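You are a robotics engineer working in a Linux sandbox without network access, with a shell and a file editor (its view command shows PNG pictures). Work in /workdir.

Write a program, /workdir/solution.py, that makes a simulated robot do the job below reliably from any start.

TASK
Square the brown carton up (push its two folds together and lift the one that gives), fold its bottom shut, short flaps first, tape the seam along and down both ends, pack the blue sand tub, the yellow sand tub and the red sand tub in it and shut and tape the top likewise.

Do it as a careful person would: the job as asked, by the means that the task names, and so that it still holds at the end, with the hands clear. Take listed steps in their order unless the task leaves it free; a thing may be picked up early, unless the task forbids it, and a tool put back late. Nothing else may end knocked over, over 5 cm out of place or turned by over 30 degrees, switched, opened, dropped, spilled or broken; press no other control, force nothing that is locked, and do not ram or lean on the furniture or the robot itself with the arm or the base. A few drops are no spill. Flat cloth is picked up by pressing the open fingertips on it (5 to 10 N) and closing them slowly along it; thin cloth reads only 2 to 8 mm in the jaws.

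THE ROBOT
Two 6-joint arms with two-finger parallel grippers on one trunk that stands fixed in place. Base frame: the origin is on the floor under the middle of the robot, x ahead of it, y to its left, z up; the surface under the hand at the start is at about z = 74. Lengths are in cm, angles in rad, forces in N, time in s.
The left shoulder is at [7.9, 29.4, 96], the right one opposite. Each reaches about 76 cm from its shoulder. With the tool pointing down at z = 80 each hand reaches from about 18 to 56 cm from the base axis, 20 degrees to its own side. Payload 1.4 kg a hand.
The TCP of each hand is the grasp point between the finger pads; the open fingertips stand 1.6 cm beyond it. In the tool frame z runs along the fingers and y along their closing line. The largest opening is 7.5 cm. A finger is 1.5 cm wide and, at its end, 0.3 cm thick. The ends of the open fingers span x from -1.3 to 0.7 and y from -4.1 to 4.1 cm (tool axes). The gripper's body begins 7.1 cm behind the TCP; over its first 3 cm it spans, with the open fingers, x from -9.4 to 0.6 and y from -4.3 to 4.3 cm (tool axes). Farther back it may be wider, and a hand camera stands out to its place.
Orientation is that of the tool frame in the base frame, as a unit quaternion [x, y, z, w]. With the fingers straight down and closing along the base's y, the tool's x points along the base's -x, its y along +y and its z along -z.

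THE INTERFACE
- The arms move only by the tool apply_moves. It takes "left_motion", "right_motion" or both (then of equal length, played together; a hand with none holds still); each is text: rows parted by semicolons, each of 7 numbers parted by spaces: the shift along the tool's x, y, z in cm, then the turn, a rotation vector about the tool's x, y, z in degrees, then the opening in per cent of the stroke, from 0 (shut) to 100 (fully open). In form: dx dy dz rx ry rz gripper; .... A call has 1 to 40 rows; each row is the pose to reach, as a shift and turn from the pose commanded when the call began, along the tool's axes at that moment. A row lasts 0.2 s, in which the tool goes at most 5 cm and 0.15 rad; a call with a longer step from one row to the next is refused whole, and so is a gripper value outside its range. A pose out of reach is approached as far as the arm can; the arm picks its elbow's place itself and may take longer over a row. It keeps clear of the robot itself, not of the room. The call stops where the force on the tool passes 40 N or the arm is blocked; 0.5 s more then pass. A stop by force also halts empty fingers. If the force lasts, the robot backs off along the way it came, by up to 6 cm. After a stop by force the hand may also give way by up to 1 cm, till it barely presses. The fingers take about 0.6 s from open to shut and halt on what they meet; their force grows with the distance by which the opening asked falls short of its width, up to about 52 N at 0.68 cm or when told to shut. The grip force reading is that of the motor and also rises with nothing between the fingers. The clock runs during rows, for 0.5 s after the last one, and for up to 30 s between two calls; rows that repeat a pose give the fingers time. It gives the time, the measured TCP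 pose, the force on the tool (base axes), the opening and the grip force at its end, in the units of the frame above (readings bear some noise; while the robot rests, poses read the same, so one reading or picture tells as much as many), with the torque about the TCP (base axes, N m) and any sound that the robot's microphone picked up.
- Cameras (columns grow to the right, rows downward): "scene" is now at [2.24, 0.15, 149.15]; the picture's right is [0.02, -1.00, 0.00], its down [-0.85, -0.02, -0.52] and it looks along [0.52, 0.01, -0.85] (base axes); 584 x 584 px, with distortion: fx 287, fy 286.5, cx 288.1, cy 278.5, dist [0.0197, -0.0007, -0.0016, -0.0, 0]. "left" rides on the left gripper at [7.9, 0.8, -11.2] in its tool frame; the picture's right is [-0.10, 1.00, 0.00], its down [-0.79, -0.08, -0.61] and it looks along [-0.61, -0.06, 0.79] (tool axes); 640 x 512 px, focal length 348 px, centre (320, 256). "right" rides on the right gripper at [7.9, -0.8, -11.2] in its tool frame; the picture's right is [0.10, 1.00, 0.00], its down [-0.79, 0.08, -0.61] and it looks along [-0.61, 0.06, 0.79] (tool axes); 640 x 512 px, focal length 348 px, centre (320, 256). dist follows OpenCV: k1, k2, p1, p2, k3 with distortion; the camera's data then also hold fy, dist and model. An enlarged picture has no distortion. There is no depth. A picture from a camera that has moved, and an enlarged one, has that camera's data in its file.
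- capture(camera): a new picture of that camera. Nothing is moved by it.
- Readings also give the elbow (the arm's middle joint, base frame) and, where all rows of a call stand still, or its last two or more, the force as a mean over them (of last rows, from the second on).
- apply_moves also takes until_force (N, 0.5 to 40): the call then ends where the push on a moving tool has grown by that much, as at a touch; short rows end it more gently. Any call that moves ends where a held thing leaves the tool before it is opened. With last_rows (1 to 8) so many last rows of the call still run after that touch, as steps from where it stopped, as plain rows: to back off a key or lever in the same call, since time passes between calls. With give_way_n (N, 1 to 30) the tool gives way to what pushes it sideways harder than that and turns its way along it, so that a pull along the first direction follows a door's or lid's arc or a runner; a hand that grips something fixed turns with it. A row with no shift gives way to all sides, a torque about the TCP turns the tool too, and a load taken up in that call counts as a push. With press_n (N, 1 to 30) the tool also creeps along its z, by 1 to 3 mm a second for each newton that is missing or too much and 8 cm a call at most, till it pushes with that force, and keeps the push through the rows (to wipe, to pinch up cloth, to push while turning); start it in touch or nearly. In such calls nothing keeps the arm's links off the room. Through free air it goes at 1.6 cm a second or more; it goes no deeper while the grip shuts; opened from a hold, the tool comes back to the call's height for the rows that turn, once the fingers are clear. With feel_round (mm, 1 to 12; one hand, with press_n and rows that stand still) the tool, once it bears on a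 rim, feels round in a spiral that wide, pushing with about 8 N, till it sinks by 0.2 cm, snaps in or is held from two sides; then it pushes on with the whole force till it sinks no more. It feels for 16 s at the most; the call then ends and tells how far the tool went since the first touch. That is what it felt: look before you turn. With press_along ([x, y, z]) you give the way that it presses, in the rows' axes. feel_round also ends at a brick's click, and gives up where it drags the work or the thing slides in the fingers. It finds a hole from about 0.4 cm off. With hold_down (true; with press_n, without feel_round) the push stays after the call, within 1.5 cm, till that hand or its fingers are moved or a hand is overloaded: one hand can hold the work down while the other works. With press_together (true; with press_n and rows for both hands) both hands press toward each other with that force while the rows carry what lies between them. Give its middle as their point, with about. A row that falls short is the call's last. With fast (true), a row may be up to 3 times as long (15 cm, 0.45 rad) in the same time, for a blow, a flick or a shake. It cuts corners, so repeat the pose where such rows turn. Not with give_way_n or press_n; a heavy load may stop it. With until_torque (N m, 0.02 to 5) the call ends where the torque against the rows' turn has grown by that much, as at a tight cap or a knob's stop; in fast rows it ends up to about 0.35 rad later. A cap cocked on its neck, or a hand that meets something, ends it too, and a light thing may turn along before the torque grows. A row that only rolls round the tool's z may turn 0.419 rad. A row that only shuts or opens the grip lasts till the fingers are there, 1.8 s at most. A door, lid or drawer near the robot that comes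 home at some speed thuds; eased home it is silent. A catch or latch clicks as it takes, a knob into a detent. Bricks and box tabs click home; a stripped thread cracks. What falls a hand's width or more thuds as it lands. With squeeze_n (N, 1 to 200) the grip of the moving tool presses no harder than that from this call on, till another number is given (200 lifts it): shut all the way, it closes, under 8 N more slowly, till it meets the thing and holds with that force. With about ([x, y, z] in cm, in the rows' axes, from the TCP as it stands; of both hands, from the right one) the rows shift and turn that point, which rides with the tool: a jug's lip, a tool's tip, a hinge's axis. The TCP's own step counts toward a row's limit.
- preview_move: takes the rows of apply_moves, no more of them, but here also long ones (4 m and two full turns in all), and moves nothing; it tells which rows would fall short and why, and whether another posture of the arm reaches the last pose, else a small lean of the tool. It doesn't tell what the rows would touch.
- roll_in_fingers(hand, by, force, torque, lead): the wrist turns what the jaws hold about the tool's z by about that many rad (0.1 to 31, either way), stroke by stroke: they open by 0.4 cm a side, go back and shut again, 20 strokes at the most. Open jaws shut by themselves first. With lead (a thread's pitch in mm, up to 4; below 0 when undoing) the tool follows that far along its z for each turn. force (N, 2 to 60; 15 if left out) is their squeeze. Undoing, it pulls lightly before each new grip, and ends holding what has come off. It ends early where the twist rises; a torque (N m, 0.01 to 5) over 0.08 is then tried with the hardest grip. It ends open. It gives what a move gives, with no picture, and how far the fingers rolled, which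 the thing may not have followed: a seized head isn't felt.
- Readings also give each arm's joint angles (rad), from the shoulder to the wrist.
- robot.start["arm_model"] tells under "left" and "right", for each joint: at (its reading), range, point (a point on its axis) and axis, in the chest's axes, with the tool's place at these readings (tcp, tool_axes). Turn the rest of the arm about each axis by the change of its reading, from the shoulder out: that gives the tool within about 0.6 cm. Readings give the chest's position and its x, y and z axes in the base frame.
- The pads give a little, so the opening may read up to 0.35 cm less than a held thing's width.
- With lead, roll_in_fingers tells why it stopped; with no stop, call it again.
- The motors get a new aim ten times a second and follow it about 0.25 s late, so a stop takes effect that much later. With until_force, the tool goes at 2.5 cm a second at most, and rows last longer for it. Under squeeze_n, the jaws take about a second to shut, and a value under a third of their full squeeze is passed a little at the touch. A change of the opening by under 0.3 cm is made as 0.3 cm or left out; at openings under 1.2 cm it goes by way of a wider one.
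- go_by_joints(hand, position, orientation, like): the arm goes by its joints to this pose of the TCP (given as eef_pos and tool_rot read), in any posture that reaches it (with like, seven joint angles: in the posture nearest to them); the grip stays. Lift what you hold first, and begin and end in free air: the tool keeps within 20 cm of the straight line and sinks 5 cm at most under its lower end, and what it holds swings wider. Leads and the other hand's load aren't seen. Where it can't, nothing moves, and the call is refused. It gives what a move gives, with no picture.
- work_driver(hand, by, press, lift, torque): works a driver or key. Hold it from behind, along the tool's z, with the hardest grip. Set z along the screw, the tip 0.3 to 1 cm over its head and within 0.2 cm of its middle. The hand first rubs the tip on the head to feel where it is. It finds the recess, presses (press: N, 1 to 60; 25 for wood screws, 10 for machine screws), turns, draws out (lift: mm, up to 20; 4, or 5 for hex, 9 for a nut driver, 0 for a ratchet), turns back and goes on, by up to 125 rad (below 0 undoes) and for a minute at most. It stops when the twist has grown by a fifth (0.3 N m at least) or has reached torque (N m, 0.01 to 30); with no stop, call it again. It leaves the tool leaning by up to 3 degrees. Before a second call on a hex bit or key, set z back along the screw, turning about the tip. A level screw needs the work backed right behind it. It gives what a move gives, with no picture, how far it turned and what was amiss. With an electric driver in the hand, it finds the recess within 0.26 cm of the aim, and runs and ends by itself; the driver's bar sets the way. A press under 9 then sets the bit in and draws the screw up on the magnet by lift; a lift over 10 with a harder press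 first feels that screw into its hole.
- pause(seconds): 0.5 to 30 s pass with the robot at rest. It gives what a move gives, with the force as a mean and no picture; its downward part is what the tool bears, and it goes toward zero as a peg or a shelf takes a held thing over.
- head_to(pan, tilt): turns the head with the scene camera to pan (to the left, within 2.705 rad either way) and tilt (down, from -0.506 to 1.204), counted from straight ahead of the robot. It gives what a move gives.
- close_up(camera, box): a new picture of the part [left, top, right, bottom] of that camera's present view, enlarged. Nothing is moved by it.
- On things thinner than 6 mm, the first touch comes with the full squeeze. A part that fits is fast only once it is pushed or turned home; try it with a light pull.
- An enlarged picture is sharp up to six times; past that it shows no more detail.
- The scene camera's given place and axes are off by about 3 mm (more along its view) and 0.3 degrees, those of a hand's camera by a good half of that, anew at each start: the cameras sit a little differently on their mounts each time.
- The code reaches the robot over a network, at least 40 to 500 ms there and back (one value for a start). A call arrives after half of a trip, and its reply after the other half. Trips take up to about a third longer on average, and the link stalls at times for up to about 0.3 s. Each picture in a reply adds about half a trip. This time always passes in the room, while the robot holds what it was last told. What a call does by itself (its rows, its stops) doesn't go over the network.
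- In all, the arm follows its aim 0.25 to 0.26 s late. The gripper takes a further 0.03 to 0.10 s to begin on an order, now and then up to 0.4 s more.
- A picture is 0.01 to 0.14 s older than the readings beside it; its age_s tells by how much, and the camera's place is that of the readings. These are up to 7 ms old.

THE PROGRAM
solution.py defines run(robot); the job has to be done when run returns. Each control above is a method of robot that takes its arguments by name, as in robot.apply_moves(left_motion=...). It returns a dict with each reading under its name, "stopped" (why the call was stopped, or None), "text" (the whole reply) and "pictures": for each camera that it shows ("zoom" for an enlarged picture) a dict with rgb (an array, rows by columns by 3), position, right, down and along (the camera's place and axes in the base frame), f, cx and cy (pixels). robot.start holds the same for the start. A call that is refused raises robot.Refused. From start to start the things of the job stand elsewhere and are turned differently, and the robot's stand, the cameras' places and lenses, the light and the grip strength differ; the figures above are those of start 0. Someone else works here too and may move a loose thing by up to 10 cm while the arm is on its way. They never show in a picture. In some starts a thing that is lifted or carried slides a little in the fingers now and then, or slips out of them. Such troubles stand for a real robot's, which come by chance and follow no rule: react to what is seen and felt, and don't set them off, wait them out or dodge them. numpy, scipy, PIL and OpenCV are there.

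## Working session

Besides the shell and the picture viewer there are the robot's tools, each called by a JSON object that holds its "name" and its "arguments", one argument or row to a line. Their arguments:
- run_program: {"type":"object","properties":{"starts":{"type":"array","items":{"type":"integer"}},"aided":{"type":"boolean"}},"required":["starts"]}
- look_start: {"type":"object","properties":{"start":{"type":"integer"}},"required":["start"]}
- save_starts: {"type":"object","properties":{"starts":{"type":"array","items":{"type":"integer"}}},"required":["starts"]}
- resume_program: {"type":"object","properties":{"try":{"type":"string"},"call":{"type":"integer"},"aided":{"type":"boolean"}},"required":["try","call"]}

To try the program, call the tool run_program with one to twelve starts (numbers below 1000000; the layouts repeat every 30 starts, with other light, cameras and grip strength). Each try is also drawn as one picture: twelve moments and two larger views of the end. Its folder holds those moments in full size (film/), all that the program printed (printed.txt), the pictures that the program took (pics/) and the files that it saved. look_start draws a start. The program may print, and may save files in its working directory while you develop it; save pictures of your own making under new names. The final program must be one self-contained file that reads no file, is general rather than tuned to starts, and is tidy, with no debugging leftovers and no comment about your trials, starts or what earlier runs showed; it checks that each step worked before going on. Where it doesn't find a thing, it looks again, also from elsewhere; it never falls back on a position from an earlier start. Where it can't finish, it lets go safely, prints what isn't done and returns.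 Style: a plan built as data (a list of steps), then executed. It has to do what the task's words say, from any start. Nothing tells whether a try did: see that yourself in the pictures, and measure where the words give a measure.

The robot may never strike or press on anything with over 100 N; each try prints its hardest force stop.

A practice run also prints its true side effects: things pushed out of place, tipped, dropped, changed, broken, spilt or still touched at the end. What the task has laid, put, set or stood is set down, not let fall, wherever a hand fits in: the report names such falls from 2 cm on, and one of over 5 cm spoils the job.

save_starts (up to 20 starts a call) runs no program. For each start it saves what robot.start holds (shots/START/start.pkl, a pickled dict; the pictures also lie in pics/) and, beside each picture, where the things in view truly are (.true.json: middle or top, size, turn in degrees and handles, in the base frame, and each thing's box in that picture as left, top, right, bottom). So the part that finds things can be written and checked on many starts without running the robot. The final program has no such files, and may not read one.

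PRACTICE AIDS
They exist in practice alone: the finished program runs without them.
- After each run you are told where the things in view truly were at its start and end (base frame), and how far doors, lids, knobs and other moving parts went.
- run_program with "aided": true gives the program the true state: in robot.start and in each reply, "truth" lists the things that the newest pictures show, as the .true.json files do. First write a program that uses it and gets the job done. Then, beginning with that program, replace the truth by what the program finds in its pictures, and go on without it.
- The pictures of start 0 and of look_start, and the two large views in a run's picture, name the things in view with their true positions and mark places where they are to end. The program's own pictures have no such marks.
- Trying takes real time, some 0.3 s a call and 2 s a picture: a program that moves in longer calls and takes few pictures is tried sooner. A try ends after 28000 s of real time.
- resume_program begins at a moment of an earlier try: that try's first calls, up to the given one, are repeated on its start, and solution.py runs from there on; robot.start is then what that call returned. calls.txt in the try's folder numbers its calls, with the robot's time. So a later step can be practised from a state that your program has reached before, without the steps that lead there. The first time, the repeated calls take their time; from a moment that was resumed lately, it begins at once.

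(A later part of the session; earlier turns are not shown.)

View /workdir/tmp/v.png

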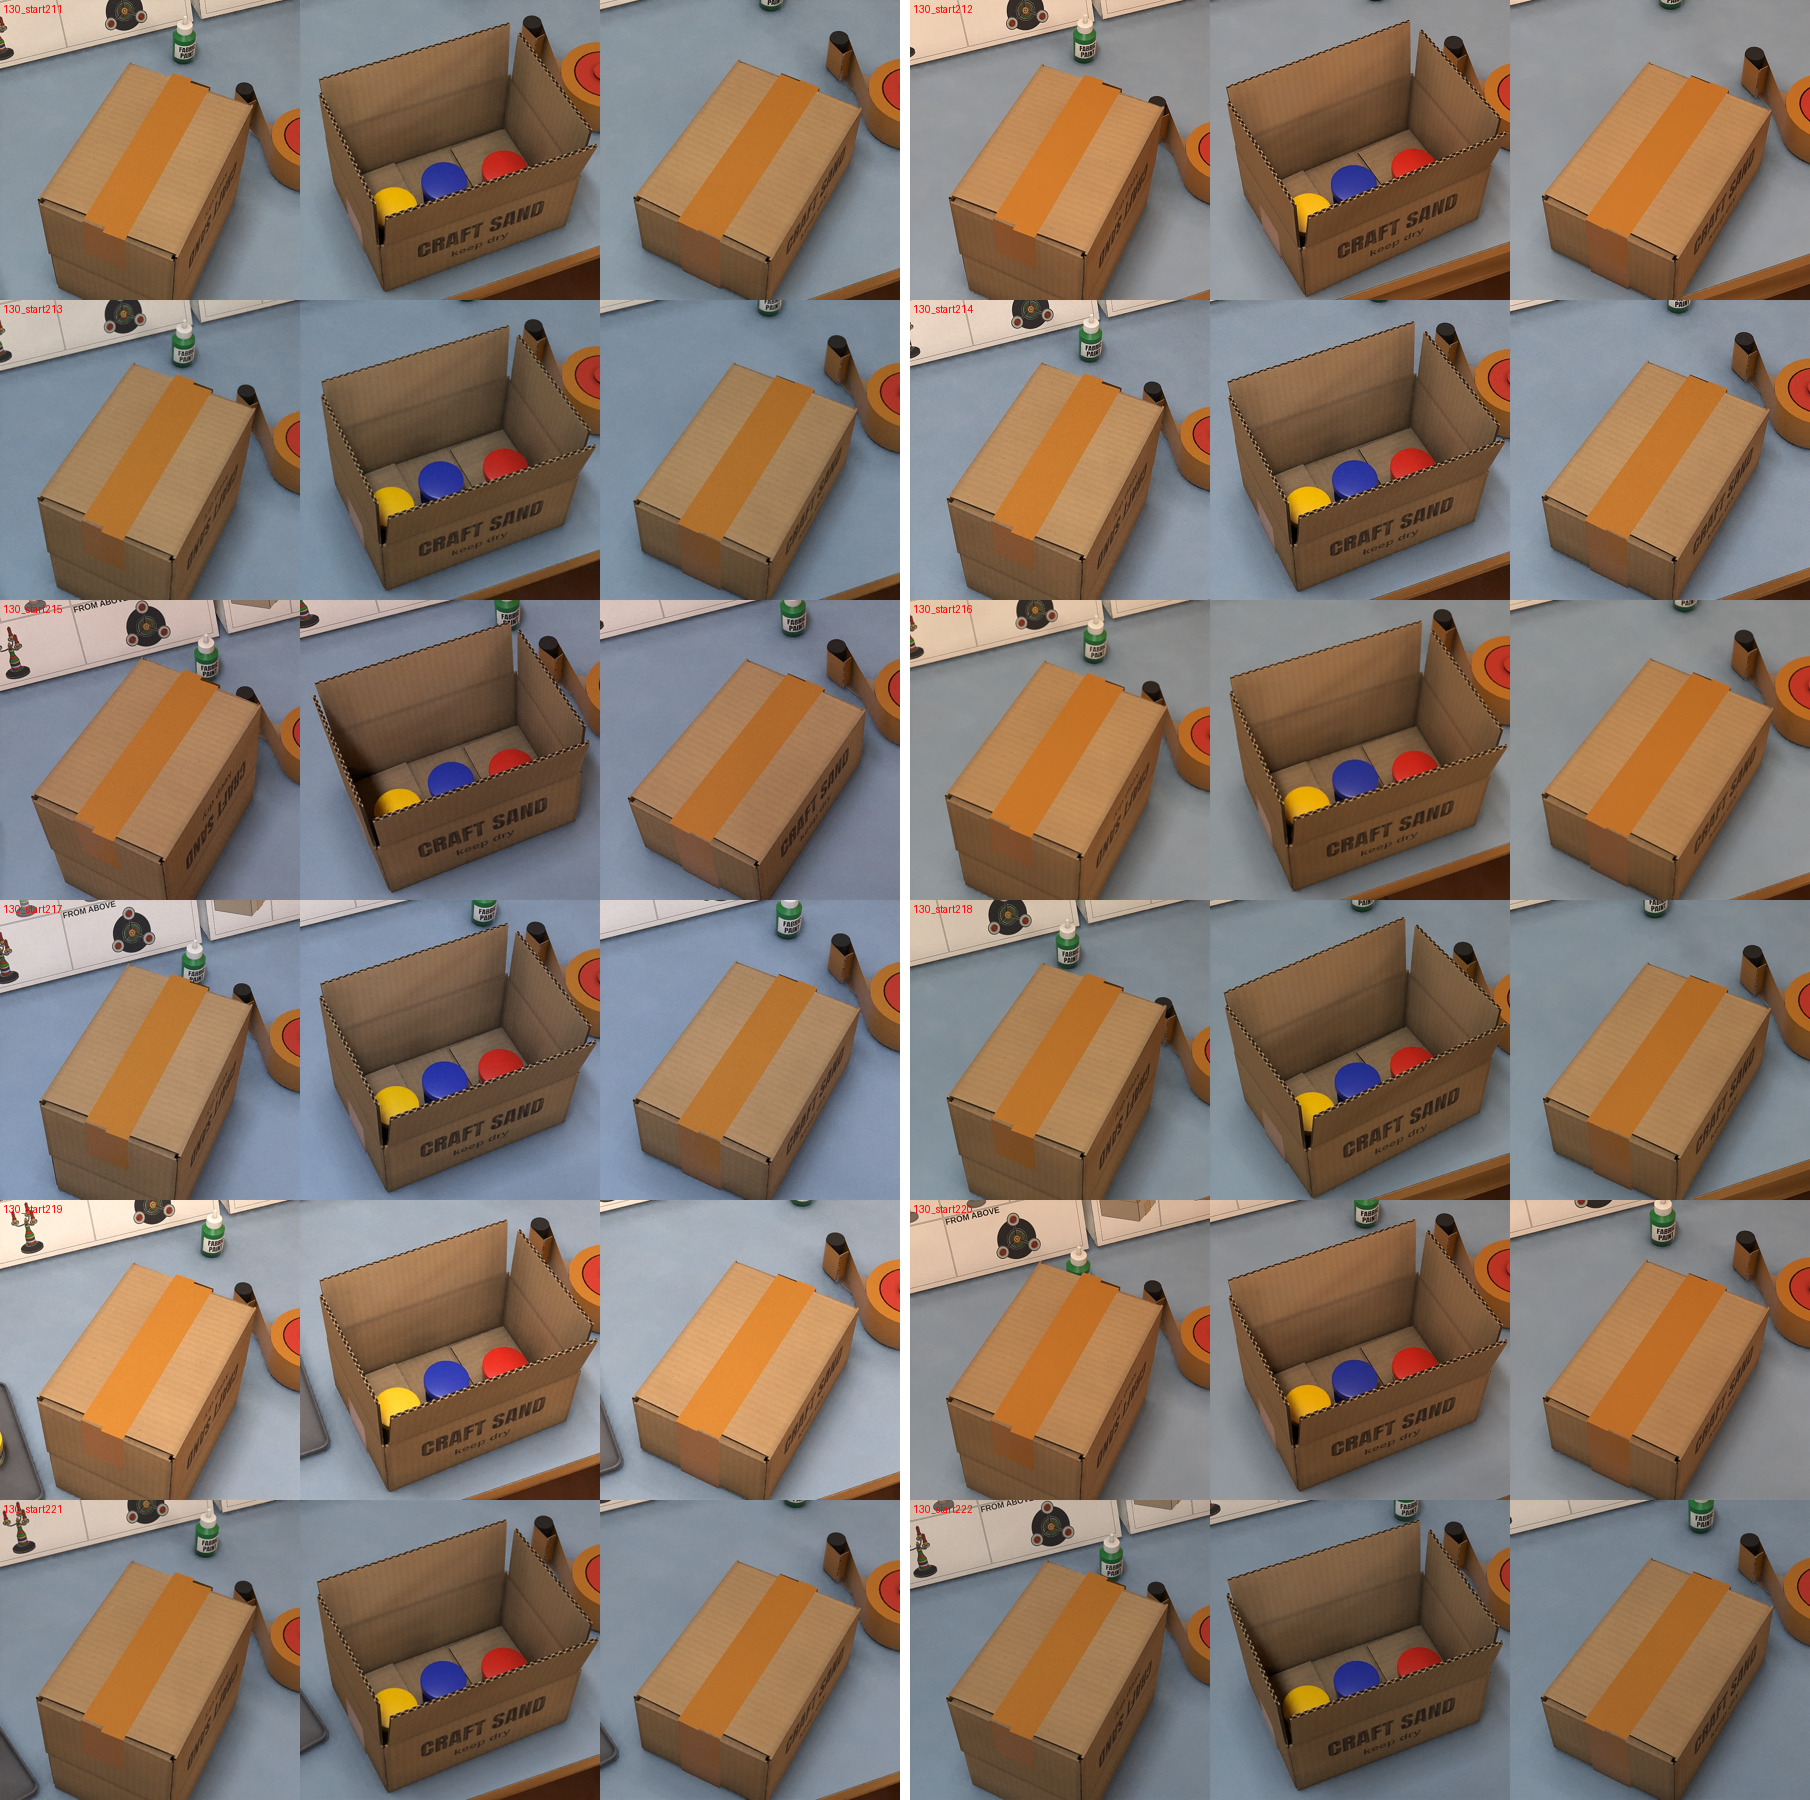

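View /workdir/runs/130_start212/film.png

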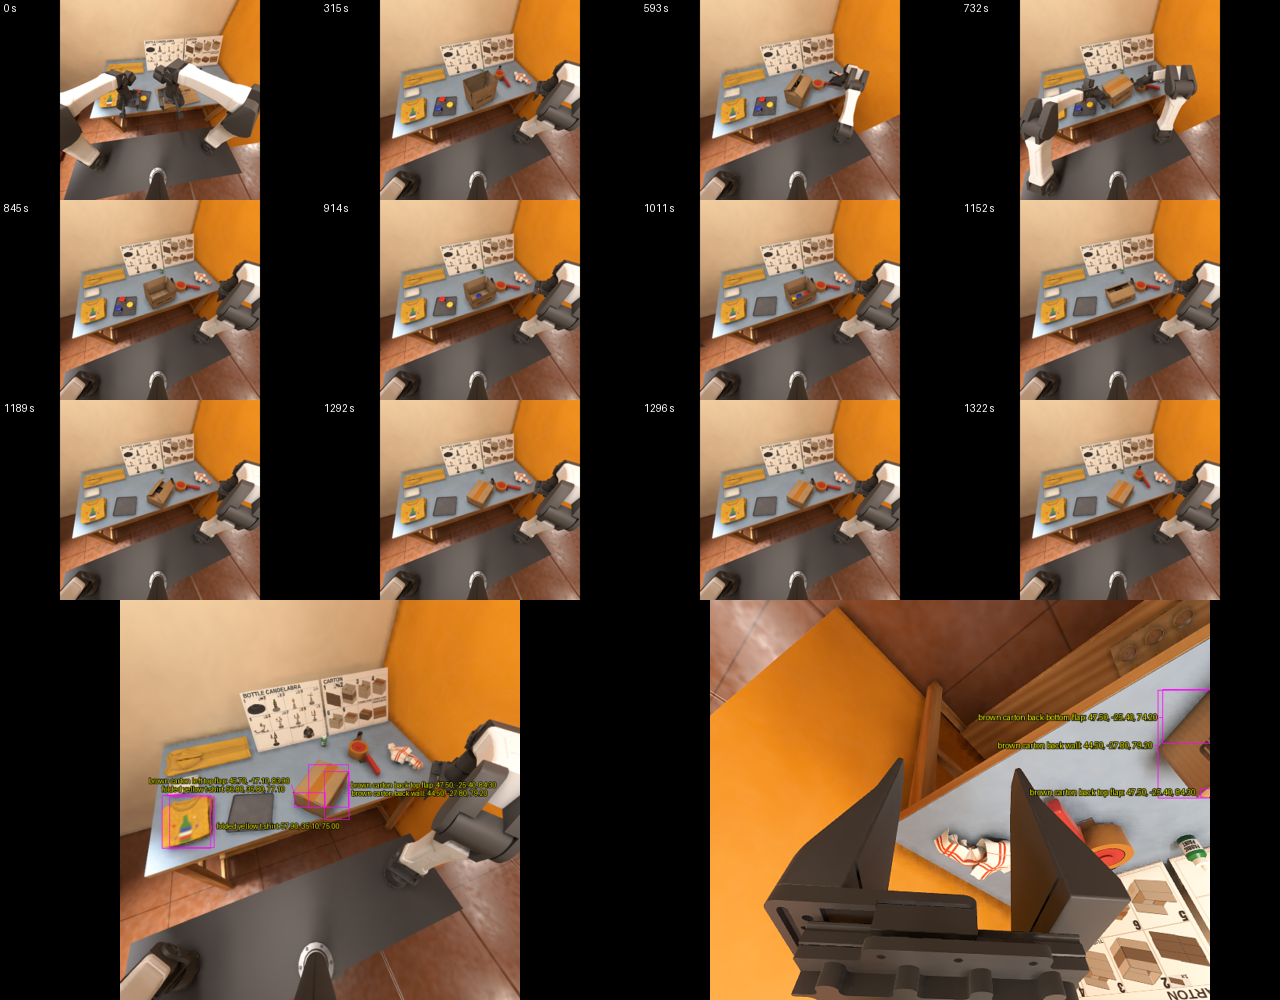

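{"name": "run_program", "arguments": {
  "starts": [223,225,226,258,229,230,257,287,254,233]
}}

```text
start 223: the program ran to its end; ended at 1235 s after 616 calls; force stops 0; side effects: none; picture: runs/131_start223/film.png
truly, at the start (base frame, cm): blue sand tub middle [48.0, 13.7, 76.5], turned -95.0 degrees; brown carton inside top [41.8, -17.0, 81.8], turned -86.0 degrees; yellow sand tub middle [53.0, 5.2, 76.5], turned -58.0 degrees; red sand tub middle [57.2, 14.1, 76.5], turned -88.0 degrees; brown carton left bottom flap middle [37.5, -13.7, 74.8], turned to 0.0 degrees (shut 90.0, open 0.0); brown carton front bottom flap middle [37.3, -17.3, 74.2], turned to 0.0 degrees (shut 90.0, open 0.0); folded yellow t-shirt middle [51.8, 35.8, 77.1], turned -89.0 degrees; brown carton left wall middle [46.0, -13.2, 74.8], turned to 2.0 degrees (shut 90.0, open 0.0); folded yellow t-shirt middle [52.9, 35.1, 75.0], turned -91.0 degrees; brown carton back bottom flap middle [38.3, -32.2, 75.1], turned to 0.0 degrees (shut 90.0, open 0.0); brown carton left top flap middle [54.5, -12.6, 74.8], turned to 0.0 degrees (shut 90.0, open 0.0); brown carton back wall middle [47.2, -31.6, 75.1], turned to 178.0 degrees (shut 90.0, open 0.0); brown carton front top flap middle [55.1, -16.1, 74.2], turned to 0.0 degrees (shut 90.0, open 0.0); order tray middle [53.0, 10.0, 74.6], turned -76.0 degrees
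truly, at the end (base frame, cm): red sand tub middle [51.2, -27.5, 76.8], turned -177.0 degrees; folded yellow t-shirt middle [51.8, 35.8, 77.1], turned -89.0 degrees; brown carton back wall middle [41.8, -27.4, 79.2], turned to 91.1 degrees (shut 90.0, open 0.0); brown carton back top flap middle [44.7, -24.9, 84.3], turned to 90.2 degrees (shut 90.0, open 0.0); folded yellow t-shirt middle [52.9, 35.1, 75.0], turned -91.0 degrees; brown carton right top flap middle [52.3, -27.8, 83.9], turned to 89.9 degrees (shut 90.0, open 0.0); brown carton back bottom flap middle [44.7, -24.9, 74.2], turned to 90.0 degrees (shut 90.0, open 0.0); brown carton left top flap middle [42.7, -16.6, 83.9], turned to 89.9 degrees (shut 90.0, open 0.0); red tape gun middle [55.2, -56.0, 76.9], turned 11.0 degrees; brown carton right wall middle [54.8, -30.7, 79.2], turned to 88.9 degrees (shut 90.0, open 0.0)
truly, parts that move: brown carton left bottom flap turns from 90 (shut) to 0 (open) degrees: 0 at the start, 0 to 145.6 on the way, 89.7 at the end; brown carton front bottom flap turns from 90 (shut) to 0 (open) degrees: 0 at the start, -34.7 to 90.3 on the way, 89.9 at the end; brown carton left wall turns from 90 (shut) to 0 (open) degrees: 2 at the start, 2 to 135 on the way, 88.9 at the end; brown carton back bottom flap turns from 90 (shut) to 0 (open) degrees: 0 at the start, -19 to 90.3 on the way, 90 at the end; brown carton left top flap turns from 90 (shut) to 0 (open) degrees: 0 at the start, 0 to 125.1 on the way, 89.9 at the end; brown carton back wall turns from 90 (shut) to 0 (open) degrees: 178 at the start, 45 to 178 on the way, 91.1 at the end; brown carton front top flap turns from 90 (shut) to 0 (open) degrees: 0 at the start, -21.1 to 90.3 on the way, 90.2 at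 the end; brown carton back top flap turns from 90 (shut) to 0 (open) degrees: 0 at the start, -34.1 to 90.3 on the way, 90.2 at the end
The carton is packed and taped.

start 225: the program ran to its end; ended at 1262 s after 606 calls; force stops 0; side effects: none; picture: runs/131_start225/film.png
truly, at the start (base frame, cm): blue sand tub middle [48.9, 9.4, 76.5], turned -111.0 degrees; brown carton inside top [43.3, -23.1, 81.8], turned -70.0 degrees; yellow sand tub middle [51.4, -0.1, 76.5], turned -73.0 degrees; red sand tub middle [57.9, 7.4, 76.5], turned -104.0 degrees; brown carton left bottom flap middle [38.3, -21.2, 74.8], turned to 0.0 degrees (shut 90.0, open 0.0); brown carton front bottom flap middle [39.1, -24.6, 74.2], turned to 0.0 degrees (shut 90.0, open 0.0); brown carton left wall middle [46.3, -18.3, 74.8], turned to 2.0 degrees (shut 90.0, open 0.0); brown carton back bottom flap middle [44.3, -38.7, 75.1], turned to 0.0 degrees (shut 90.0, open 0.0); folded yellow t-shirt middle [51.8, 30.8, 77.1], turned -89.0 degrees; brown carton left top flap middle [54.2, -15.3, 74.8], turned to 0.0 degrees (shut 90.0, open 0.0); brown carton back wall middle [52.7, -35.6, 75.1], turned to 178.0 degrees (shut 90.0, open 0.0); folded yellow t-shirt middle [52.9, 30.1, 75.0], turned -91.0 degrees; brown carton front top flap middle [55.8, -18.5, 74.2], turned to 0.0 degrees (shut 90.0, open 0.0); brown carton back top flap middle [61.0, -32.6, 75.1], turned to 0.0 degrees (shut 90.0, open 0.0); order tray middle [52.8, 4.6, 74.6], turned -92.0 degrees
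truly, at the end (base frame, cm): brown carton middle [53.3, -16.0, 79.2], turned -49.0 degrees; blue sand tub middle [48.1, -20.2, 76.4], turned 50.0 degrees; yellow sand tub middle [42.7, -16.3, 76.8], turned 67.0 degrees; red sand tub middle [51.9, -26.8, 76.8], turned -173.0 degrees; brown carton back wall middle [41.9, -26.2, 79.2], turned to 91.2 degrees (shut 90.0, open 0.0); folded yellow t-shirt middle [51.8, 30.8, 77.1], turned -89.0 degrees; brown carton back top flap middle [44.8, -23.7, 84.3], turned to 90.2 degrees (shut 90.0, open 0.0); folded yellow t-shirt middle [52.9, 30.1, 75.0], turned -91.0 degrees; brown carton right top flap middle [52.4, -26.7, 83.9], turned to 89.9 degrees (shut 90.0, open 0.0); brown carton back bottom flap middle [44.8, -23.7, 74.2], turned to 90.0 degrees (shut 90.0, open 0.0); brown carton left top flap middle [42.9, -15.5, 83.9], turned to 89.9 degrees (shut 90.0, open 0.0); brown carton right wall middle [54.9, -29.6, 79.2], turned to 88.8 degrees (shut 90.0, open 0.0)
truly, parts that move: brown carton left bottom flap turns from 90 (shut) to 0 (open) degrees: 0 at the start, 0 to 146 on the way, 89.7 at the end; brown carton front bottom flap turns from 90 (shut) to 0 (open) degrees: 0 at the start, -35.5 to 90.3 on the way, 90 at the end; brown carton left wall turns from 90 (shut) to 0 (open) degrees: 2 at the start, 2 to 135 on the way, 88.8 at the end; brown carton back bottom flap turns from 90 (shut) to 0 (open) degrees: 0 at the start, -18.1 to 90.4 on the way, 90 at the end; brown carton left top flap turns from 90 (shut) to 0 (open) degrees: 0 at the start, 0 to 123.6 on the way, 89.9 at the end; brown carton back wall turns from 90 (shut) to 0 (open) degrees: 178 at the start, 45 to 178 on the way, 91.2 at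 the end; brown carton front top flap turns from 90 (shut) to 0 (open) degrees: 0 at the start, -22.1 to 90.3 on the way, 90.2 at the end; brown carton back top flap turns from 90 (shut) to 0 (open) degrees: 0 at the start, -33.9 to 90.3 on the way, 90.2 at the end
The carton is packed and taped.

start 226: the program ran to its end; ended at 1434 s after 618 calls; force stops 0; side effects: none; picture: runs/131_start226/film.png
truly, at the start (base frame, cm): brown carton middle [48.5, -19.6, 74.2], turned -105.0 degrees; blue sand tub middle [50.5, 14.3, 76.5], turned -126.0 degrees; brown carton inside top [44.2, -18.5, 81.8], turned -105.0 degrees; yellow sand tub middle [50.4, 4.5, 76.5], turned -89.0 degrees; red sand tub middle [58.6, 10.0, 76.5], turned -119.0 degrees; brown carton left bottom flap middle [41.2, -14.1, 74.8], turned to 0.0 degrees (shut 90.0, open 0.0); brown carton front bottom flap middle [39.9, -17.4, 74.2], turned to 0.0 degrees (shut 90.0, open 0.0); brown carton left wall middle [49.4, -16.2, 74.8], turned to 2.0 degrees (shut 90.0, open 0.0); brown carton back bottom flap middle [36.2, -31.9, 75.1], turned to 0.0 degrees (shut 90.0, open 0.0); brown carton back wall middle [44.8, -34.1, 75.1], turned to 178.0 degrees (shut 90.0, open 0.0); brown carton left top flap middle [57.6, -18.3, 74.8], turned to 0.0 degrees (shut 90.0, open 0.0); folded yellow t-shirt middle [51.8, 35.8, 77.1], turned -89.0 degrees; order tray middle [52.9, 8.6, 74.6], turned -107.0 degrees; folded yellow t-shirt middle [52.9, 35.1, 75.0], turned -91.0 degrees; brown carton back top flap middle [53.4, -36.3, 75.1], turned to 0.0 degrees (shut 90.0, open 0.0)
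truly, at the end (base frame, cm): brown carton middle [52.8, -16.9, 79.2], turned -49.0 degrees; red sand tub middle [50.9, -27.2, 76.8], turned -157.0 degrees; brown carton back wall middle [41.3, -27.1, 79.2], turned to 91.1 degrees (shut 90.0, open 0.0); folded yellow t-shirt middle [51.8, 35.8, 77.1], turned -89.0 degrees; brown carton back top flap middle [44.2, -24.6, 84.3], turned to 90.1 degrees (shut 90.0, open 0.0); folded yellow t-shirt middle [52.9, 35.1, 75.0], turned -91.0 degrees; brown carton right top flap middle [51.8, -27.6, 83.9], turned to 89.9 degrees (shut 90.0, open 0.0); brown carton back bottom flap middle [44.2, -24.6, 74.2], turned to 90.0 degrees (shut 90.0, open 0.0); brown carton left top flap middle [42.3, -16.3, 83.9], turned to 89.9 degrees (shut 90.0, open 0.0); brown carton right wall middle [54.4, -30.5, 79.2], turned to 88.9 degrees (shut 90.0, open 0.0)
truly, parts that move: brown carton left bottom flap turns from 90 (shut) to 0 (open) degrees: 0 at the start, 0 to 145.7 on the way, 89.7 at the end; brown carton front bottom flap turns from 90 (shut) to 0 (open) degrees: 0 at the start, -34.5 to 90.2 on the way, 89.9 at the end; brown carton left wall turns from 90 (shut) to 0 (open) degrees: 2 at the start, 2 to 135 on the way, 88.9 at the end; brown carton back bottom flap turns from 90 (shut) to 0 (open) degrees: 0 at the start, -21.3 to 90.3 on the way, 90 at the end; brown carton back wall turns from 90 (shut) to 0 (open) degrees: 178 at the start, 45 to 178 on the way, 91.1 at the end; brown carton left top flap turns from 90 (shut) to 0 (open) degrees: 0 at the start, 0 to 123 on the way, 89.9 at the end; brown carton back top flap turns from 90 (shut) to 0 (open) degrees: 0 at the start, -33.9 to 90.3 on the way, 90.1 at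 the end; brown carton front top flap turns from 90 (shut) to 0 (open) degrees: 0 at the start, -23.7 to 90.3 on the way, 90.2 at the end
The carton is packed and taped.

start 258: the program ran to its end; ended at 1278 s after 618 calls; force stops 0; side effects: none; picture: runs/131_start258/film.png
truly, at the start (base frame, cm): blue sand tub middle [46.9, 14.5, 76.5], turned -98.0 degrees; brown carton inside top [42.9, -18.3, 81.8], turned -89.0 degrees; yellow sand tub middle [51.4, 5.8, 76.5], turned -61.0 degrees; red sand tub middle [56.1, 14.5, 76.5], turned -92.0 degrees; brown carton left bottom flap middle [38.9, -14.8, 74.8], turned to 0.0 degrees (shut 90.0, open 0.0); brown carton front bottom flap middle [38.5, -18.3, 74.2], turned to 0.0 degrees (shut 90.0, open 0.0); brown carton left wall middle [47.3, -14.7, 74.8], turned to 2.0 degrees (shut 90.0, open 0.0); brown carton back bottom flap middle [38.7, -33.3, 75.1], turned to 0.0 degrees (shut 90.0, open 0.0); folded yellow t-shirt middle [51.8, 35.8, 77.1], turned -89.0 degrees; brown carton left top flap middle [55.8, -14.6, 74.8], turned to 0.0 degrees (shut 90.0, open 0.0); brown carton back wall middle [47.6, -33.2, 75.1], turned to 178.0 degrees (shut 90.0, open 0.0); brown carton front top flap middle [56.3, -18.1, 74.2], turned to 0.0 degrees (shut 90.0, open 0.0); folded yellow t-shirt middle [52.9, 35.1, 75.0], turned -91.0 degrees; order tray middle [51.7, 10.6, 74.6], turned -80.0 degrees; brown carton back top flap middle [56.4, -33.1, 75.1], turned to 0.0 degrees (shut 90.0, open 0.0)
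truly, at the end (base frame, cm): red sand tub middle [51.1, -27.5, 76.8], turned -118.0 degrees; brown carton back wall middle [41.4, -27.3, 79.2], turned to 91.1 degrees (shut 90.0, open 0.0); folded yellow t-shirt middle [51.8, 35.8, 77.1], turned -89.0 degrees; brown carton back top flap middle [44.3, -24.8, 84.3], turned to 90.2 degrees (shut 90.0, open 0.0); folded yellow t-shirt middle [52.9, 35.1, 75.0], turned -91.0 degrees; brown carton right top flap middle [51.9, -27.8, 83.9], turned to 89.9 degrees (shut 90.0, open 0.0); brown carton back bottom flap middle [44.3, -24.8, 74.2], turned to 90.0 degrees (shut 90.0, open 0.0); brown carton left top flap middle [42.3, -16.5, 83.9], turned to 89.9 degrees (shut 90.0, open 0.0); brown carton right wall middle [54.4, -30.6, 79.2], turned to 88.9 degrees (shut 90.0, open 0.0); brown carton front top flap middle [49.9, -19.5, 84.3], turned to 90.2 degrees (shut 90.0, open 0.0)
truly, parts that move: brown carton left bottom flap turns from 90 (shut) to 0 (open) degrees: 0 at the start, 0 to 145.2 on the way, 89.7 at the end; brown carton front bottom flap turns from 90 (shut) to 0 (open) degrees: 0 at the start, -35 to 90.3 on the way, 89.9 at the end; brown carton left wall turns from 90 (shut) to 0 (open) degrees: 2 at the start, 2 to 135 on the way, 88.9 at the end; brown carton back bottom flap turns from 90 (shut) to 0 (open) degrees: 0 at the start, -20 to 90.3 on the way, 90 at the end; brown carton left top flap turns from 90 (shut) to 0 (open) degrees: 0 at the start, 0 to 124.2 on the way, 89.9 at the end; brown carton back wall turns from 90 (shut) to 0 (open) degrees: 178 at the start, 45 to 178 on the way, 91.1 at the end; brown carton front top flap turns from 90 (shut) to 0 (open) degrees: 0 at the start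, -23.1 to 90.3 on the way, 90.2 at the end; brown carton back top flap turns from 90 (shut) to 0 (open) degrees: 0 at the start, -34.2 to 90.3 on the way, 90.2 at the end
The carton is packed and taped.

start 229: the program ran to its end; ended at 1490 s after 644 calls; force stops 0; side effects: none; picture: runs/131_start229/film.png
truly, at the start (base frame, cm): blue sand tub middle [54.3, 18.6, 76.5], turned -120.0 degrees; brown carton inside top [46.9, -15.2, 81.8], turned -86.0 degrees; yellow sand tub middle [55.2, 8.8, 76.5], turned -82.0 degrees; red sand tub middle [62.8, 15.2, 76.5], turned -113.0 degrees; brown carton left bottom flap middle [42.6, -12.0, 74.8], turned to 0.0 degrees (shut 90.0, open 0.0); brown carton front bottom flap middle [42.4, -15.5, 74.2], turned to 0.0 degrees (shut 90.0, open 0.0); brown carton left wall middle [51.1, -11.4, 74.8], turned to 2.0 degrees (shut 90.0, open 0.0); brown carton back bottom flap middle [43.5, -30.5, 75.1], turned to 0.0 degrees (shut 90.0, open 0.0); folded yellow t-shirt middle [56.8, 40.8, 77.1], turned -89.0 degrees; folded yellow t-shirt middle [57.9, 40.1, 75.0], turned -91.0 degrees; brown carton left top flap middle [59.5, -10.8, 74.8], turned to 0.0 degrees (shut 90.0, open 0.0); brown carton back wall middle [52.3, -29.8, 75.1], turned to 178.0 degrees (shut 90.0, open 0.0); brown carton front top flap middle [60.2, -14.3, 74.2], turned to 0.0 degrees (shut 90.0, open 0.0); brown carton back top flap middle [61.2, -29.2, 75.1], turned to 0.0 degrees (shut 90.0, open 0.0); order tray middle [57.3, 13.2, 74.6], turned -101.0 degrees
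truly, at the end (base frame, cm): brown carton middle [56.5, -14.2, 79.2], turned -51.0 degrees; red sand tub middle [54.2, -24.8, 76.8], turned -96.0 degrees; brown carton back wall middle [44.7, -24.0, 79.2], turned to 91.1 degrees (shut 90.0, open 0.0); folded yellow t-shirt middle [56.8, 40.8, 77.1], turned -89.0 degrees; brown carton back top flap middle [47.7, -21.7, 84.3], turned to 90.2 degrees (shut 90.0, open 0.0); folded yellow t-shirt middle [57.9, 40.1, 75.0], turned -91.0 degrees
truly, parts that move: brown carton left bottom flap turns from 90 (shut) to 0 (open) degrees: 0 at the start, 0 to 146.2 on the way, 89.7 at the end; brown carton front bottom flap turns from 90 (shut) to 0 (open) degrees: 0 at the start, -35.1 to 90.3 on the way, 89.9 at the end; brown carton left wall turns from 90 (shut) to 0 (open) degrees: 2 at the start, 2 to 135 on the way, 88.9 at the end; brown carton back bottom flap turns from 90 (shut) to 0 (open) degrees: 0 at the start, -18.5 to 90.3 on the way, 90 at the end; brown carton left top flap turns from 90 (shut) to 0 (open) degrees: 0 at the start, 0 to 126.6 on the way, 89.9 at the end; brown carton back wall turns from 90 (shut) to 0 (open) degrees: 178 at the start, 45 to 178 on the way, 91.1 at the end; brown carton front top flap turns from 90 (shut) to 0 (open) degrees: 0 at the start, -21.9 to 90.3 on the way, 90.2 at the end; brown carton back top flap turns from 90 (shut) to 0 (open) degrees: 0 at the start, -33.7 to 90.3 on the way, 90.2 at the end
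Trouble with "pack the red tub": the tub has been moved.
The carton is packed and taped.

start 230: the program ran to its end; ended at 1216 s after 617 calls; force stops 0; side effects: none; picture: runs/131_start230/film.png
truly, at the start (base frame, cm): brown carton middle [52.1, -20.2, 74.2], turned -73.0 degrees; blue sand tub middle [49.9, 13.5, 76.5], turned -109.0 degrees; brown carton inside top [47.9, -21.5, 81.8], turned -73.0 degrees; yellow sand tub middle [52.6, 4.1, 76.5], turned -72.0 degrees; red sand tub middle [58.8, 11.7, 76.5], turned -103.0 degrees; brown carton left bottom flap middle [43.0, -19.4, 74.8], turned to 0.0 degrees (shut 90.0, open 0.0); brown carton front bottom flap middle [43.7, -22.8, 74.2], turned to 0.0 degrees (shut 90.0, open 0.0); brown carton left wall middle [51.1, -16.8, 74.8], turned to 2.0 degrees (shut 90.0, open 0.0); order tray middle [53.8, 8.7, 74.6], turned -91.0 degrees; brown carton back bottom flap middle [48.1, -37.2, 75.1], turned to 0.0 degrees (shut 90.0, open 0.0); brown carton left top flap middle [59.2, -14.3, 74.8], turned to 0.0 degrees (shut 90.0, open 0.0); brown carton back wall middle [56.6, -34.5, 75.1], turned to 178.0 degrees (shut 90.0, open 0.0); brown carton front top flap middle [60.6, -17.6, 74.2], turned to 0.0 degrees (shut 90.0, open 0.0); brown carton back top flap middle [65.1, -31.9, 75.1], turned to 0.0 degrees (shut 90.0, open 0.0); folded yellow t-shirt middle [56.8, 35.8, 77.1], turned -89.0 degrees; folded yellow t-shirt middle [57.9, 35.1, 75.0], turned -91.0 degrees
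truly, at the end (base frame, cm): brown carton middle [56.1, -16.6, 79.2], turned -49.0 degrees; red sand tub middle [53.9, -27.3, 76.8], turned 175.0 degrees; brown carton back wall middle [44.7, -27.0, 79.2], turned to 91.2 degrees (shut 90.0, open 0.0); brown carton back top flap middle [47.6, -24.5, 84.3], turned to 90.2 degrees (shut 90.0, open 0.0); folded yellow t-shirt middle [56.8, 35.8, 77.1], turned -89.0 degrees; folded yellow t-shirt middle [57.9, 35.1, 75.0], turned -91.0 degrees; brown carton right top flap middle [55.2, -27.4, 83.9], turned to 89.9 degrees (shut 90.0, open 0.0); brown carton left top flap middle [45.6, -16.2, 83.9], turned to 89.9 degrees (shut 90.0, open 0.0)
truly, parts that move: brown carton left bottom flap turns from 90 (shut) to 0 (open) degrees: 0 at the start, 0 to 143.6 on the way, 89.7 at the end; brown carton front bottom flap turns from 90 (shut) to 0 (open) degrees: 0 at the start, -34.5 to 90.3 on the way, 89.9 at the end; brown carton left wall turns from 90 (shut) to 0 (open) degrees: 2 at the start, 2 to 135 on the way, 88.8 at the end; brown carton back bottom flap turns from 90 (shut) to 0 (open) degrees: 0 at the start, -20.7 to 90.3 on the way, 90 at the end; brown carton left top flap turns from 90 (shut) to 0 (open) degrees: 0 at the start, 0 to 127.7 on the way, 89.9 at the end; brown carton back wall turns from 90 (shut) to 0 (open) degrees: 178 at the start, 45 to 178 on the way, 91.2 at the end; brown carton front top flap turns from 90 (shut) to 0 (open) degrees: 0 at the start, -23.1 to 90.3 on the way, 90.2 at the end; brown carton back top flap turns from 90 (shut) to 0 (open) degrees: 0 at the start, -33.9 to 90.3 on the way, 90.2 at the end
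The carton is packed and taped.

start 257: the program ran to its end; ended at 1503 s after 691 calls; force stops 0; side effects: none; picture: runs/131_start257/film.png
truly, at the start (base frame, cm): blue sand tub middle [49.8, 7.0, 76.5], turned -88.0 degrees; brown carton inside top [49.9, -22.3, 81.8], turned -105.0 degrees; yellow sand tub middle [55.7, -0.9, 76.5], turned -51.0 degrees; red sand tub middle [58.8, 8.5, 76.5], turned -81.0 degrees; brown carton front bottom flap middle [45.7, -21.2, 74.2], turned to 0.0 degrees (shut 90.0, open 0.0); brown carton left bottom flap middle [47.0, -17.9, 74.8], turned to 0.0 degrees (shut 90.0, open 0.0); brown carton back bottom flap middle [41.7, -35.6, 75.1], turned to 0.0 degrees (shut 90.0, open 0.0); folded yellow t-shirt middle [56.8, 30.8, 77.1], turned -89.0 degrees; brown carton left wall middle [55.2, -20.1, 74.8], turned to 2.0 degrees (shut 90.0, open 0.0); folded yellow t-shirt middle [57.9, 30.1, 75.0], turned -91.0 degrees; brown carton back wall middle [50.3, -38.0, 75.1], turned to 178.0 degrees (shut 90.0, open 0.0); brown carton left top flap middle [63.3, -22.3, 74.8], turned to 0.0 degrees (shut 90.0, open 0.0); brown carton front top flap middle [62.8, -25.8, 74.2], turned to 0.0 degrees (shut 90.0, open 0.0)
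truly, at the end (base frame, cm): brown carton middle [57.1, -19.1, 79.2], turned -51.0 degrees; red sand tub middle [55.0, -29.5, 76.8], turned -164.0 degrees; brown carton back wall middle [45.3, -28.9, 79.2], turned to 91.2 degrees (shut 90.0, open 0.0); brown carton back top flap middle [48.3, -26.5, 84.3], turned to 90.2 degrees (shut 90.0, open 0.0); folded yellow t-shirt middle [56.8, 30.8, 77.1], turned -89.0 degrees; brown carton right top flap middle [55.8, -29.8, 83.9], turned to 89.9 degrees (shut 90.0, open 0.0); folded yellow t-shirt middle [57.9, 30.1, 75.0], turned -91.0 degrees; brown carton left top flap middle [46.7, -18.2, 83.9], turned to 89.9 degrees (shut 90.0, open 0.0); brown carton back bottom flap middle [48.3, -26.5, 74.2], turned to 90.0 degrees (shut 90.0, open 0.0)
truly, parts that move: brown carton front bottom flap turns from 90 (shut) to 0 (open) degrees: 0 at the start, -34.8 to 90.1 on the way, 90 at the end; brown carton left bottom flap turns from 90 (shut) to 0 (open) degrees: 0 at the start, 0 to 139.8 on the way, 89.7 at the end; brown carton back bottom flap turns from 90 (shut) to 0 (open) degrees: 0 at the start, -20 to 90.3 on the way, 90 at the end; brown carton left wall turns from 90 (shut) to 0 (open) degrees: 2 at the start, 2 to 135 on the way, 88.8 at the end; brown carton back wall turns from 90 (shut) to 0 (open) degrees: 178 at the start, 45 to 178 on the way, 91.2 at the end; brown carton left top flap turns from 90 (shut) to 0 (open) degrees: 0 at the start, 0 to 125 on the way, 89.9 at the end; brown carton front top flap turns from 90 (shut) to 0 (open) degrees: 0 at the start, -22.9 to 90.3 on the way, 90.2 at the end; brown carton right bottom flap turns from 90 (shut) to 0 (open) degrees: -0 at the start,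 -0 to 151.4 on the way, 89.7 at the end
Trouble with "fold the far top flap": the left hand has missed the flap.
Trouble with "fold the far top flap": the left hand has missed the flap.
Trouble with "tape the top": the tape does not stick to the end wall.
The carton is packed and taped.

start 287: the program ran to its end; ended at 1385 s after 616 calls; force stops 0; side effects: none; picture: runs/131_start287/film.png
truly, at the start (base frame, cm): blue sand tub middle [49.8, 7.0, 76.5], turned -88.0 degrees; brown carton inside top [49.9, -22.3, 81.8], turned -105.0 degrees; yellow sand tub middle [55.7, -0.9, 76.5], turned -51.0 degrees; red sand tub middle [58.8, 8.5, 76.5], turned -81.0 degrees; brown carton front bottom flap middle [45.7, -21.2, 74.2], turned to 0.0 degrees (shut 90.0, open 0.0); brown carton left bottom flap middle [47.0, -17.9, 74.8], turned to 0.0 degrees (shut 90.0, open 0.0); brown carton back bottom flap middle [41.7, -35.6, 75.1], turned to 0.0 degrees (shut 90.0, open 0.0); brown carton left wall middle [55.2, -20.1, 74.8], turned to 2.0 degrees (shut 90.0, open 0.0); brown carton back wall middle [50.3, -38.0, 75.1], turned to 178.0 degrees (shut 90.0, open 0.0); brown carton left top flap middle [63.3, -22.3, 74.8], turned to 0.0 degrees (shut 90.0, open 0.0); brown carton front top flap middle [62.8, -25.8, 74.2], turned to 0.0 degrees (shut 90.0, open 0.0); brown carton back top flap middle [58.9, -40.3, 75.1], turned to 0.0 degrees (shut 90.0, open 0.0); folded yellow t-shirt middle [56.8, 30.8, 77.1], turned -89.0 degrees; order tray middle [55.2, 4.0, 74.6], turned -69.0 degrees; folded yellow t-shirt middle [57.9, 30.1, 75.0], turned -91.0 degrees
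truly, at the end (base frame, cm): brown carton middle [55.9, -19.2, 79.2], turned -49.0 degrees; red sand tub middle [54.1, -29.6, 76.8], turned -160.0 degrees; brown carton back wall middle [44.5, -29.5, 79.2], turned to 91.1 degrees (shut 90.0, open 0.0); brown carton back top flap middle [47.4, -27.0, 84.3], turned to 90.2 degrees (shut 90.0, open 0.0); folded yellow t-shirt middle [56.8, 30.8, 77.1], turned -89.0 degrees; brown carton left top flap middle [45.4, -18.8, 83.9], turned to 89.9 degrees (shut 90.0, open 0.0); brown carton right top flap middle [55.0, -29.9, 83.9], turned to 89.9 degrees (shut 90.0, open 0.0); brown carton back bottom flap middle [47.4, -27.0, 74.2], turned to 90.0 degrees (shut 90.0, open 0.0); folded yellow t-shirt middle [57.9, 30.1, 75.0], turned -91.0 degrees; brown carton left wall middle [42.8, -15.9, 79.2], turned to 88.9 degrees (shut 90.0, open 0.0)
truly, parts that move: brown carton front bottom flap turns from 90 (shut) to 0 (open) degrees: 0 at the start, -35 to 90.3 on the way, 90 at the end; brown carton left bottom flap turns from 90 (shut) to 0 (open) degrees: 0 at the start, 0 to 140.5 on the way, 89.7 at the end; brown carton back bottom flap turns from 90 (shut) to 0 (open) degrees: 0 at the start, -20.8 to 90.3 on the way, 90 at the end; brown carton left wall turns from 90 (shut) to 0 (open) degrees: 2 at the start, 2 to 135 on the way, 88.9 at the end; brown carton back wall turns from 90 (shut) to 0 (open) degrees: 178 at the start, 45 to 178 on the way, 91.1 at the end; brown carton left top flap turns from 90 (shut) to 0 (open) degrees: 0 at the start, 0 to 126.1 on the way, 89.9 at the end; brown carton front top flap turns from 90 (shut) to 0 (open) degrees: 0 at the start, -21.3 to 90.3 on the way, 90.2 at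 the end; brown carton back top flap turns from 90 (shut) to 0 (open) degrees: 0 at the start, -34.4 to 90.3 on the way, 90.2 at the end
The carton is packed and taped.

start 254: the program ran to its end; ended at 1370 s after 604 calls; force stops 0; side effects: none; picture: runs/131_start254/film.png
truly, at the start (base frame, cm): blue sand tub middle [49.5, 3.7, 76.5], turned -109.0 degrees; brown carton inside top [47.0, -26.0, 81.8], turned -90.0 degrees; yellow sand tub middle [52.3, -5.7, 76.5], turned -71.0 degrees; red sand tub middle [58.5, 2.0, 76.5], turned -102.0 degrees; brown carton left bottom flap middle [43.0, -22.5, 74.8], turned to 0.0 degrees (shut 90.0, open 0.0); brown carton front bottom flap middle [42.6, -26.0, 74.2], turned to 0.0 degrees (shut 90.0, open 0.0); brown carton back bottom flap middle [42.6, -41.0, 75.1], turned to 0.0 degrees (shut 90.0, open 0.0); brown carton left wall middle [51.5, -22.5, 74.8], turned to 2.0 degrees (shut 90.0, open 0.0); folded yellow t-shirt middle [51.8, 25.8, 77.1], turned -89.0 degrees; folded yellow t-shirt middle [52.9, 25.1, 75.0], turned -91.0 degrees; brown carton back wall middle [51.5, -41.0, 75.1], turned to 178.0 degrees (shut 90.0, open 0.0); brown carton left top flap middle [60.0, -22.5, 74.8], turned to 0.0 degrees (shut 90.0, open 0.0); brown carton front top flap middle [60.4, -26.0, 74.2], turned to 0.0 degrees (shut 90.0, open 0.0); order tray middle [53.5, -1.0, 74.6], turned -90.0 degrees; brown carton back top flap middle [60.4, -41.0, 75.1], turned to 0.0 degrees (shut 90.0, open 0.0); white dish middle [72.5, 28.0, 75.1], turned -90.0 degrees
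truly, at the end (base frame, cm): brown carton middle [53.4, -21.5, 79.2], turned -50.0 degrees; blue sand tub middle [47.9, -25.7, 76.4], turned -94.0 degrees; yellow sand tub middle [42.9, -22.0, 76.8], turned 55.0 degrees; red sand tub middle [51.4, -32.3, 76.8], turned -171.0 degrees; brown carton back wall middle [41.8, -31.6, 79.2], turned to 91.2 degrees (shut 90.0, open 0.0); brown carton back top flap middle [44.8, -29.1, 84.3], turned to 90.2 degrees (shut 90.0, open 0.0); brown carton right top flap middle [52.3, -32.2, 83.9], turned to 89.9 degrees (shut 90.0, open 0.0); brown carton left top flap middle [43.0, -20.9, 83.9], turned to 89.9 degrees (shut 90.0, open 0.0); folded yellow t-shirt middle [51.8, 25.8, 77.1], turned -89.0 degrees; brown carton back bottom flap middle [44.8, -29.1, 74.2], turned to 90.0 degrees (shut 90.0, open 0.0); folded yellow t-shirt middle [52.9, 25.1, 75.0], turned -91.0 degrees; brown carton right wall middle [54.8, -35.1, 79.2], turned to 88.8 degrees (shut 90.0, open 0.0); brown carton front top flap middle [50.5, -24.0, 84.3], turned to 90.2 degrees (shut 90.0, open 0.0); brown carton left wall middle [40.4, -18.0, 79.2], turned to 88.8 degrees (shut 90.0, open 0.0)
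truly, parts that move: brown carton left bottom flap turns from 90 (shut) to 0 (open) degrees: 0 at the start, 0 to 145.2 on the way, 89.7 at the end; brown carton front bottom flap turns from 90 (shut) to 0 (open) degrees: 0 at the start, -35.1 to 90.3 on the way, 90 at the end; brown carton back bottom flap turns from 90 (shut) to 0 (open) degrees: 0 at the start, -18.5 to 90.3 on the way, 90 at the end; brown carton left wall turns from 90 (shut) to 0 (open) degrees: 2 at the start, 2 to 135 on the way, 88.8 at the end; brown carton back wall turns from 90 (shut) to 0 (open) degrees: 178 at the start, 45 to 178 on the way, 91.2 at the end; brown carton left top flap turns from 90 (shut) to 0 (open) degrees: 0 at the start, 0 to 126.8 on the way, 89.9 at the end; brown carton front top flap turns from 90 (shut) to 0 (open) degrees: 0 at the start, -23.2 to 90.3 on the way, 90.2 at the end; brown carton back top flap turns from 90 (shut) to 0 (open) degrees: 0 at the start, -33.9 to 90.3 on the way, 90.2 at the end
The carton is packed and taped.

start 233: the program ran to its end; ended at 1479 s after 604 calls; force stops 0; side effects: none; picture: runs/131_start233/film.png
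truly, at the start (base frame, cm): blue sand tub middle [49.1, 4.8, 76.5], turned -113.0 degrees; brown carton inside top [36.9, -26.0, 81.8], turned -85.0 degrees; yellow sand tub middle [51.3, -4.8, 76.5], turned -75.0 degrees; red sand tub middle [58.0, 2.5, 76.5], turned -106.0 degrees; brown carton front bottom flap middle [32.5, -26.4, 74.2], turned to 0.0 degrees (shut 90.0, open 0.0); brown carton back bottom flap middle [33.8, -41.4, 75.1], turned to 0.0 degrees (shut 90.0, open 0.0); brown carton left bottom flap middle [32.6, -22.9, 74.8], turned to 0.0 degrees (shut 90.0, open 0.0); brown carton back wall middle [42.7, -40.6, 75.1], turned to 178.0 degrees (shut 90.0, open 0.0); brown carton left wall middle [41.0, -22.2, 74.8], turned to 2.0 degrees (shut 90.0, open 0.0); brown carton front top flap middle [50.2, -24.9, 74.2], turned to 0.0 degrees (shut 90.0, open 0.0); brown carton back top flap middle [51.5, -39.8, 75.1], turned to 0.0 degrees (shut 90.0, open 0.0); brown carton left top flap middle [49.5, -21.4, 74.8], turned to 0.0 degrees (shut 90.0, open 0.0); folded yellow t-shirt middle [46.8, 25.8, 77.1], turned -89.0 degrees; folded yellow t-shirt middle [47.9, 25.1, 75.0], turned -91.0 degrees; order tray middle [52.8, -0.2, 74.6], turned -94.0 degrees; red tape gun middle [50.4, -66.9, 76.9], turned -8.0 degrees
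truly, at the end (base frame, cm): blue sand tub middle [47.4, -24.5, 76.4], turned -115.0 degrees; yellow sand tub middle [42.4, -20.8, 76.8], turned 85.0 degrees; red sand tub middle [51.0, -30.7, 76.8], turned -172.0 degrees; brown carton back wall middle [41.6, -30.3, 79.2], turned to 91.2 degrees (shut 90.0, open 0.0); brown carton back top flap middle [44.5, -27.8, 84.3], turned to 90.1 degrees (shut 90.0, open 0.0); folded yellow t-shirt middle [46.8, 25.8, 77.1], turned -89.0 degrees; folded yellow t-shirt middle [47.9, 25.1, 75.0], turned -91.0 degrees; brown carton right top flap middle [52.1, -30.7, 83.9], turned to 89.9 degrees (shut 90.0, open 0.0); brown carton left top flap middle [42.4, -19.5, 83.9], turned to 89.9 degrees (shut 90.0, open 0.0); brown carton back bottom flap middle [44.5, -27.8, 74.2], turned to 90.0 degrees (shut 90.0, open 0.0); red tape gun middle [49.9, -66.1, 76.9], turned -7.0 degrees; brown carton right wall middle [54.7, -33.5, 79.2], turned to 88.8 degrees (shut 90.0, open 0.0); brown carton front top flap middle [50.1, -22.5, 84.3], turned to 90.2 degrees (shut 90.0, open 0.0); brown carton left wall middle [39.9, -16.7, 79.2], turned to 88.8 degrees (shut 90.0, open 0.0); brown carton left bottom flap middle [42.4, -19.5, 74.5], turned to 89.7 degrees (shut 90.0, open 0.0)
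truly, parts that move: brown carton front bottom flap turns from 90 (shut) to 0 (open) degrees: 0 at the start, -35.2 to 90.3 on the way, 90 at the end; brown carton back bottom flap turns from 90 (shut) to 0 (open) degrees: 0 at the start, -20.3 to 90.3 on the way, 90 at the end; brown carton left bottom flap turns from 90 (shut) to 0 (open) degrees: 0 at the start, 0 to 145.9 on the way, 89.7 at the end; brown carton back wall turns from 90 (shut) to 0 (open) degrees: 178 at the start, 45 to 178 on the way, 91.2 at the end; brown carton left wall turns from 90 (shut) to 0 (open) degrees: 2 at the start, 2 to 135 on the way, 88.8 at the end; brown carton front top flap turns from 90 (shut) to 0 (open) degrees: 0 at the start, -22.1 to 90.3 on the way, 90.2 at the end; brown carton back top flap turns from 90 (shut) to 0 (open) degrees: 0 at the start, -34.2 to 90.2 on the way, 90.1 at the end; brown carton left top flap turns from 90 (shut) to 0 (open) degrees: 0 at the start, 0 to 124.7 on the way, 89.9 at the end
The carton is packed and taped.
```

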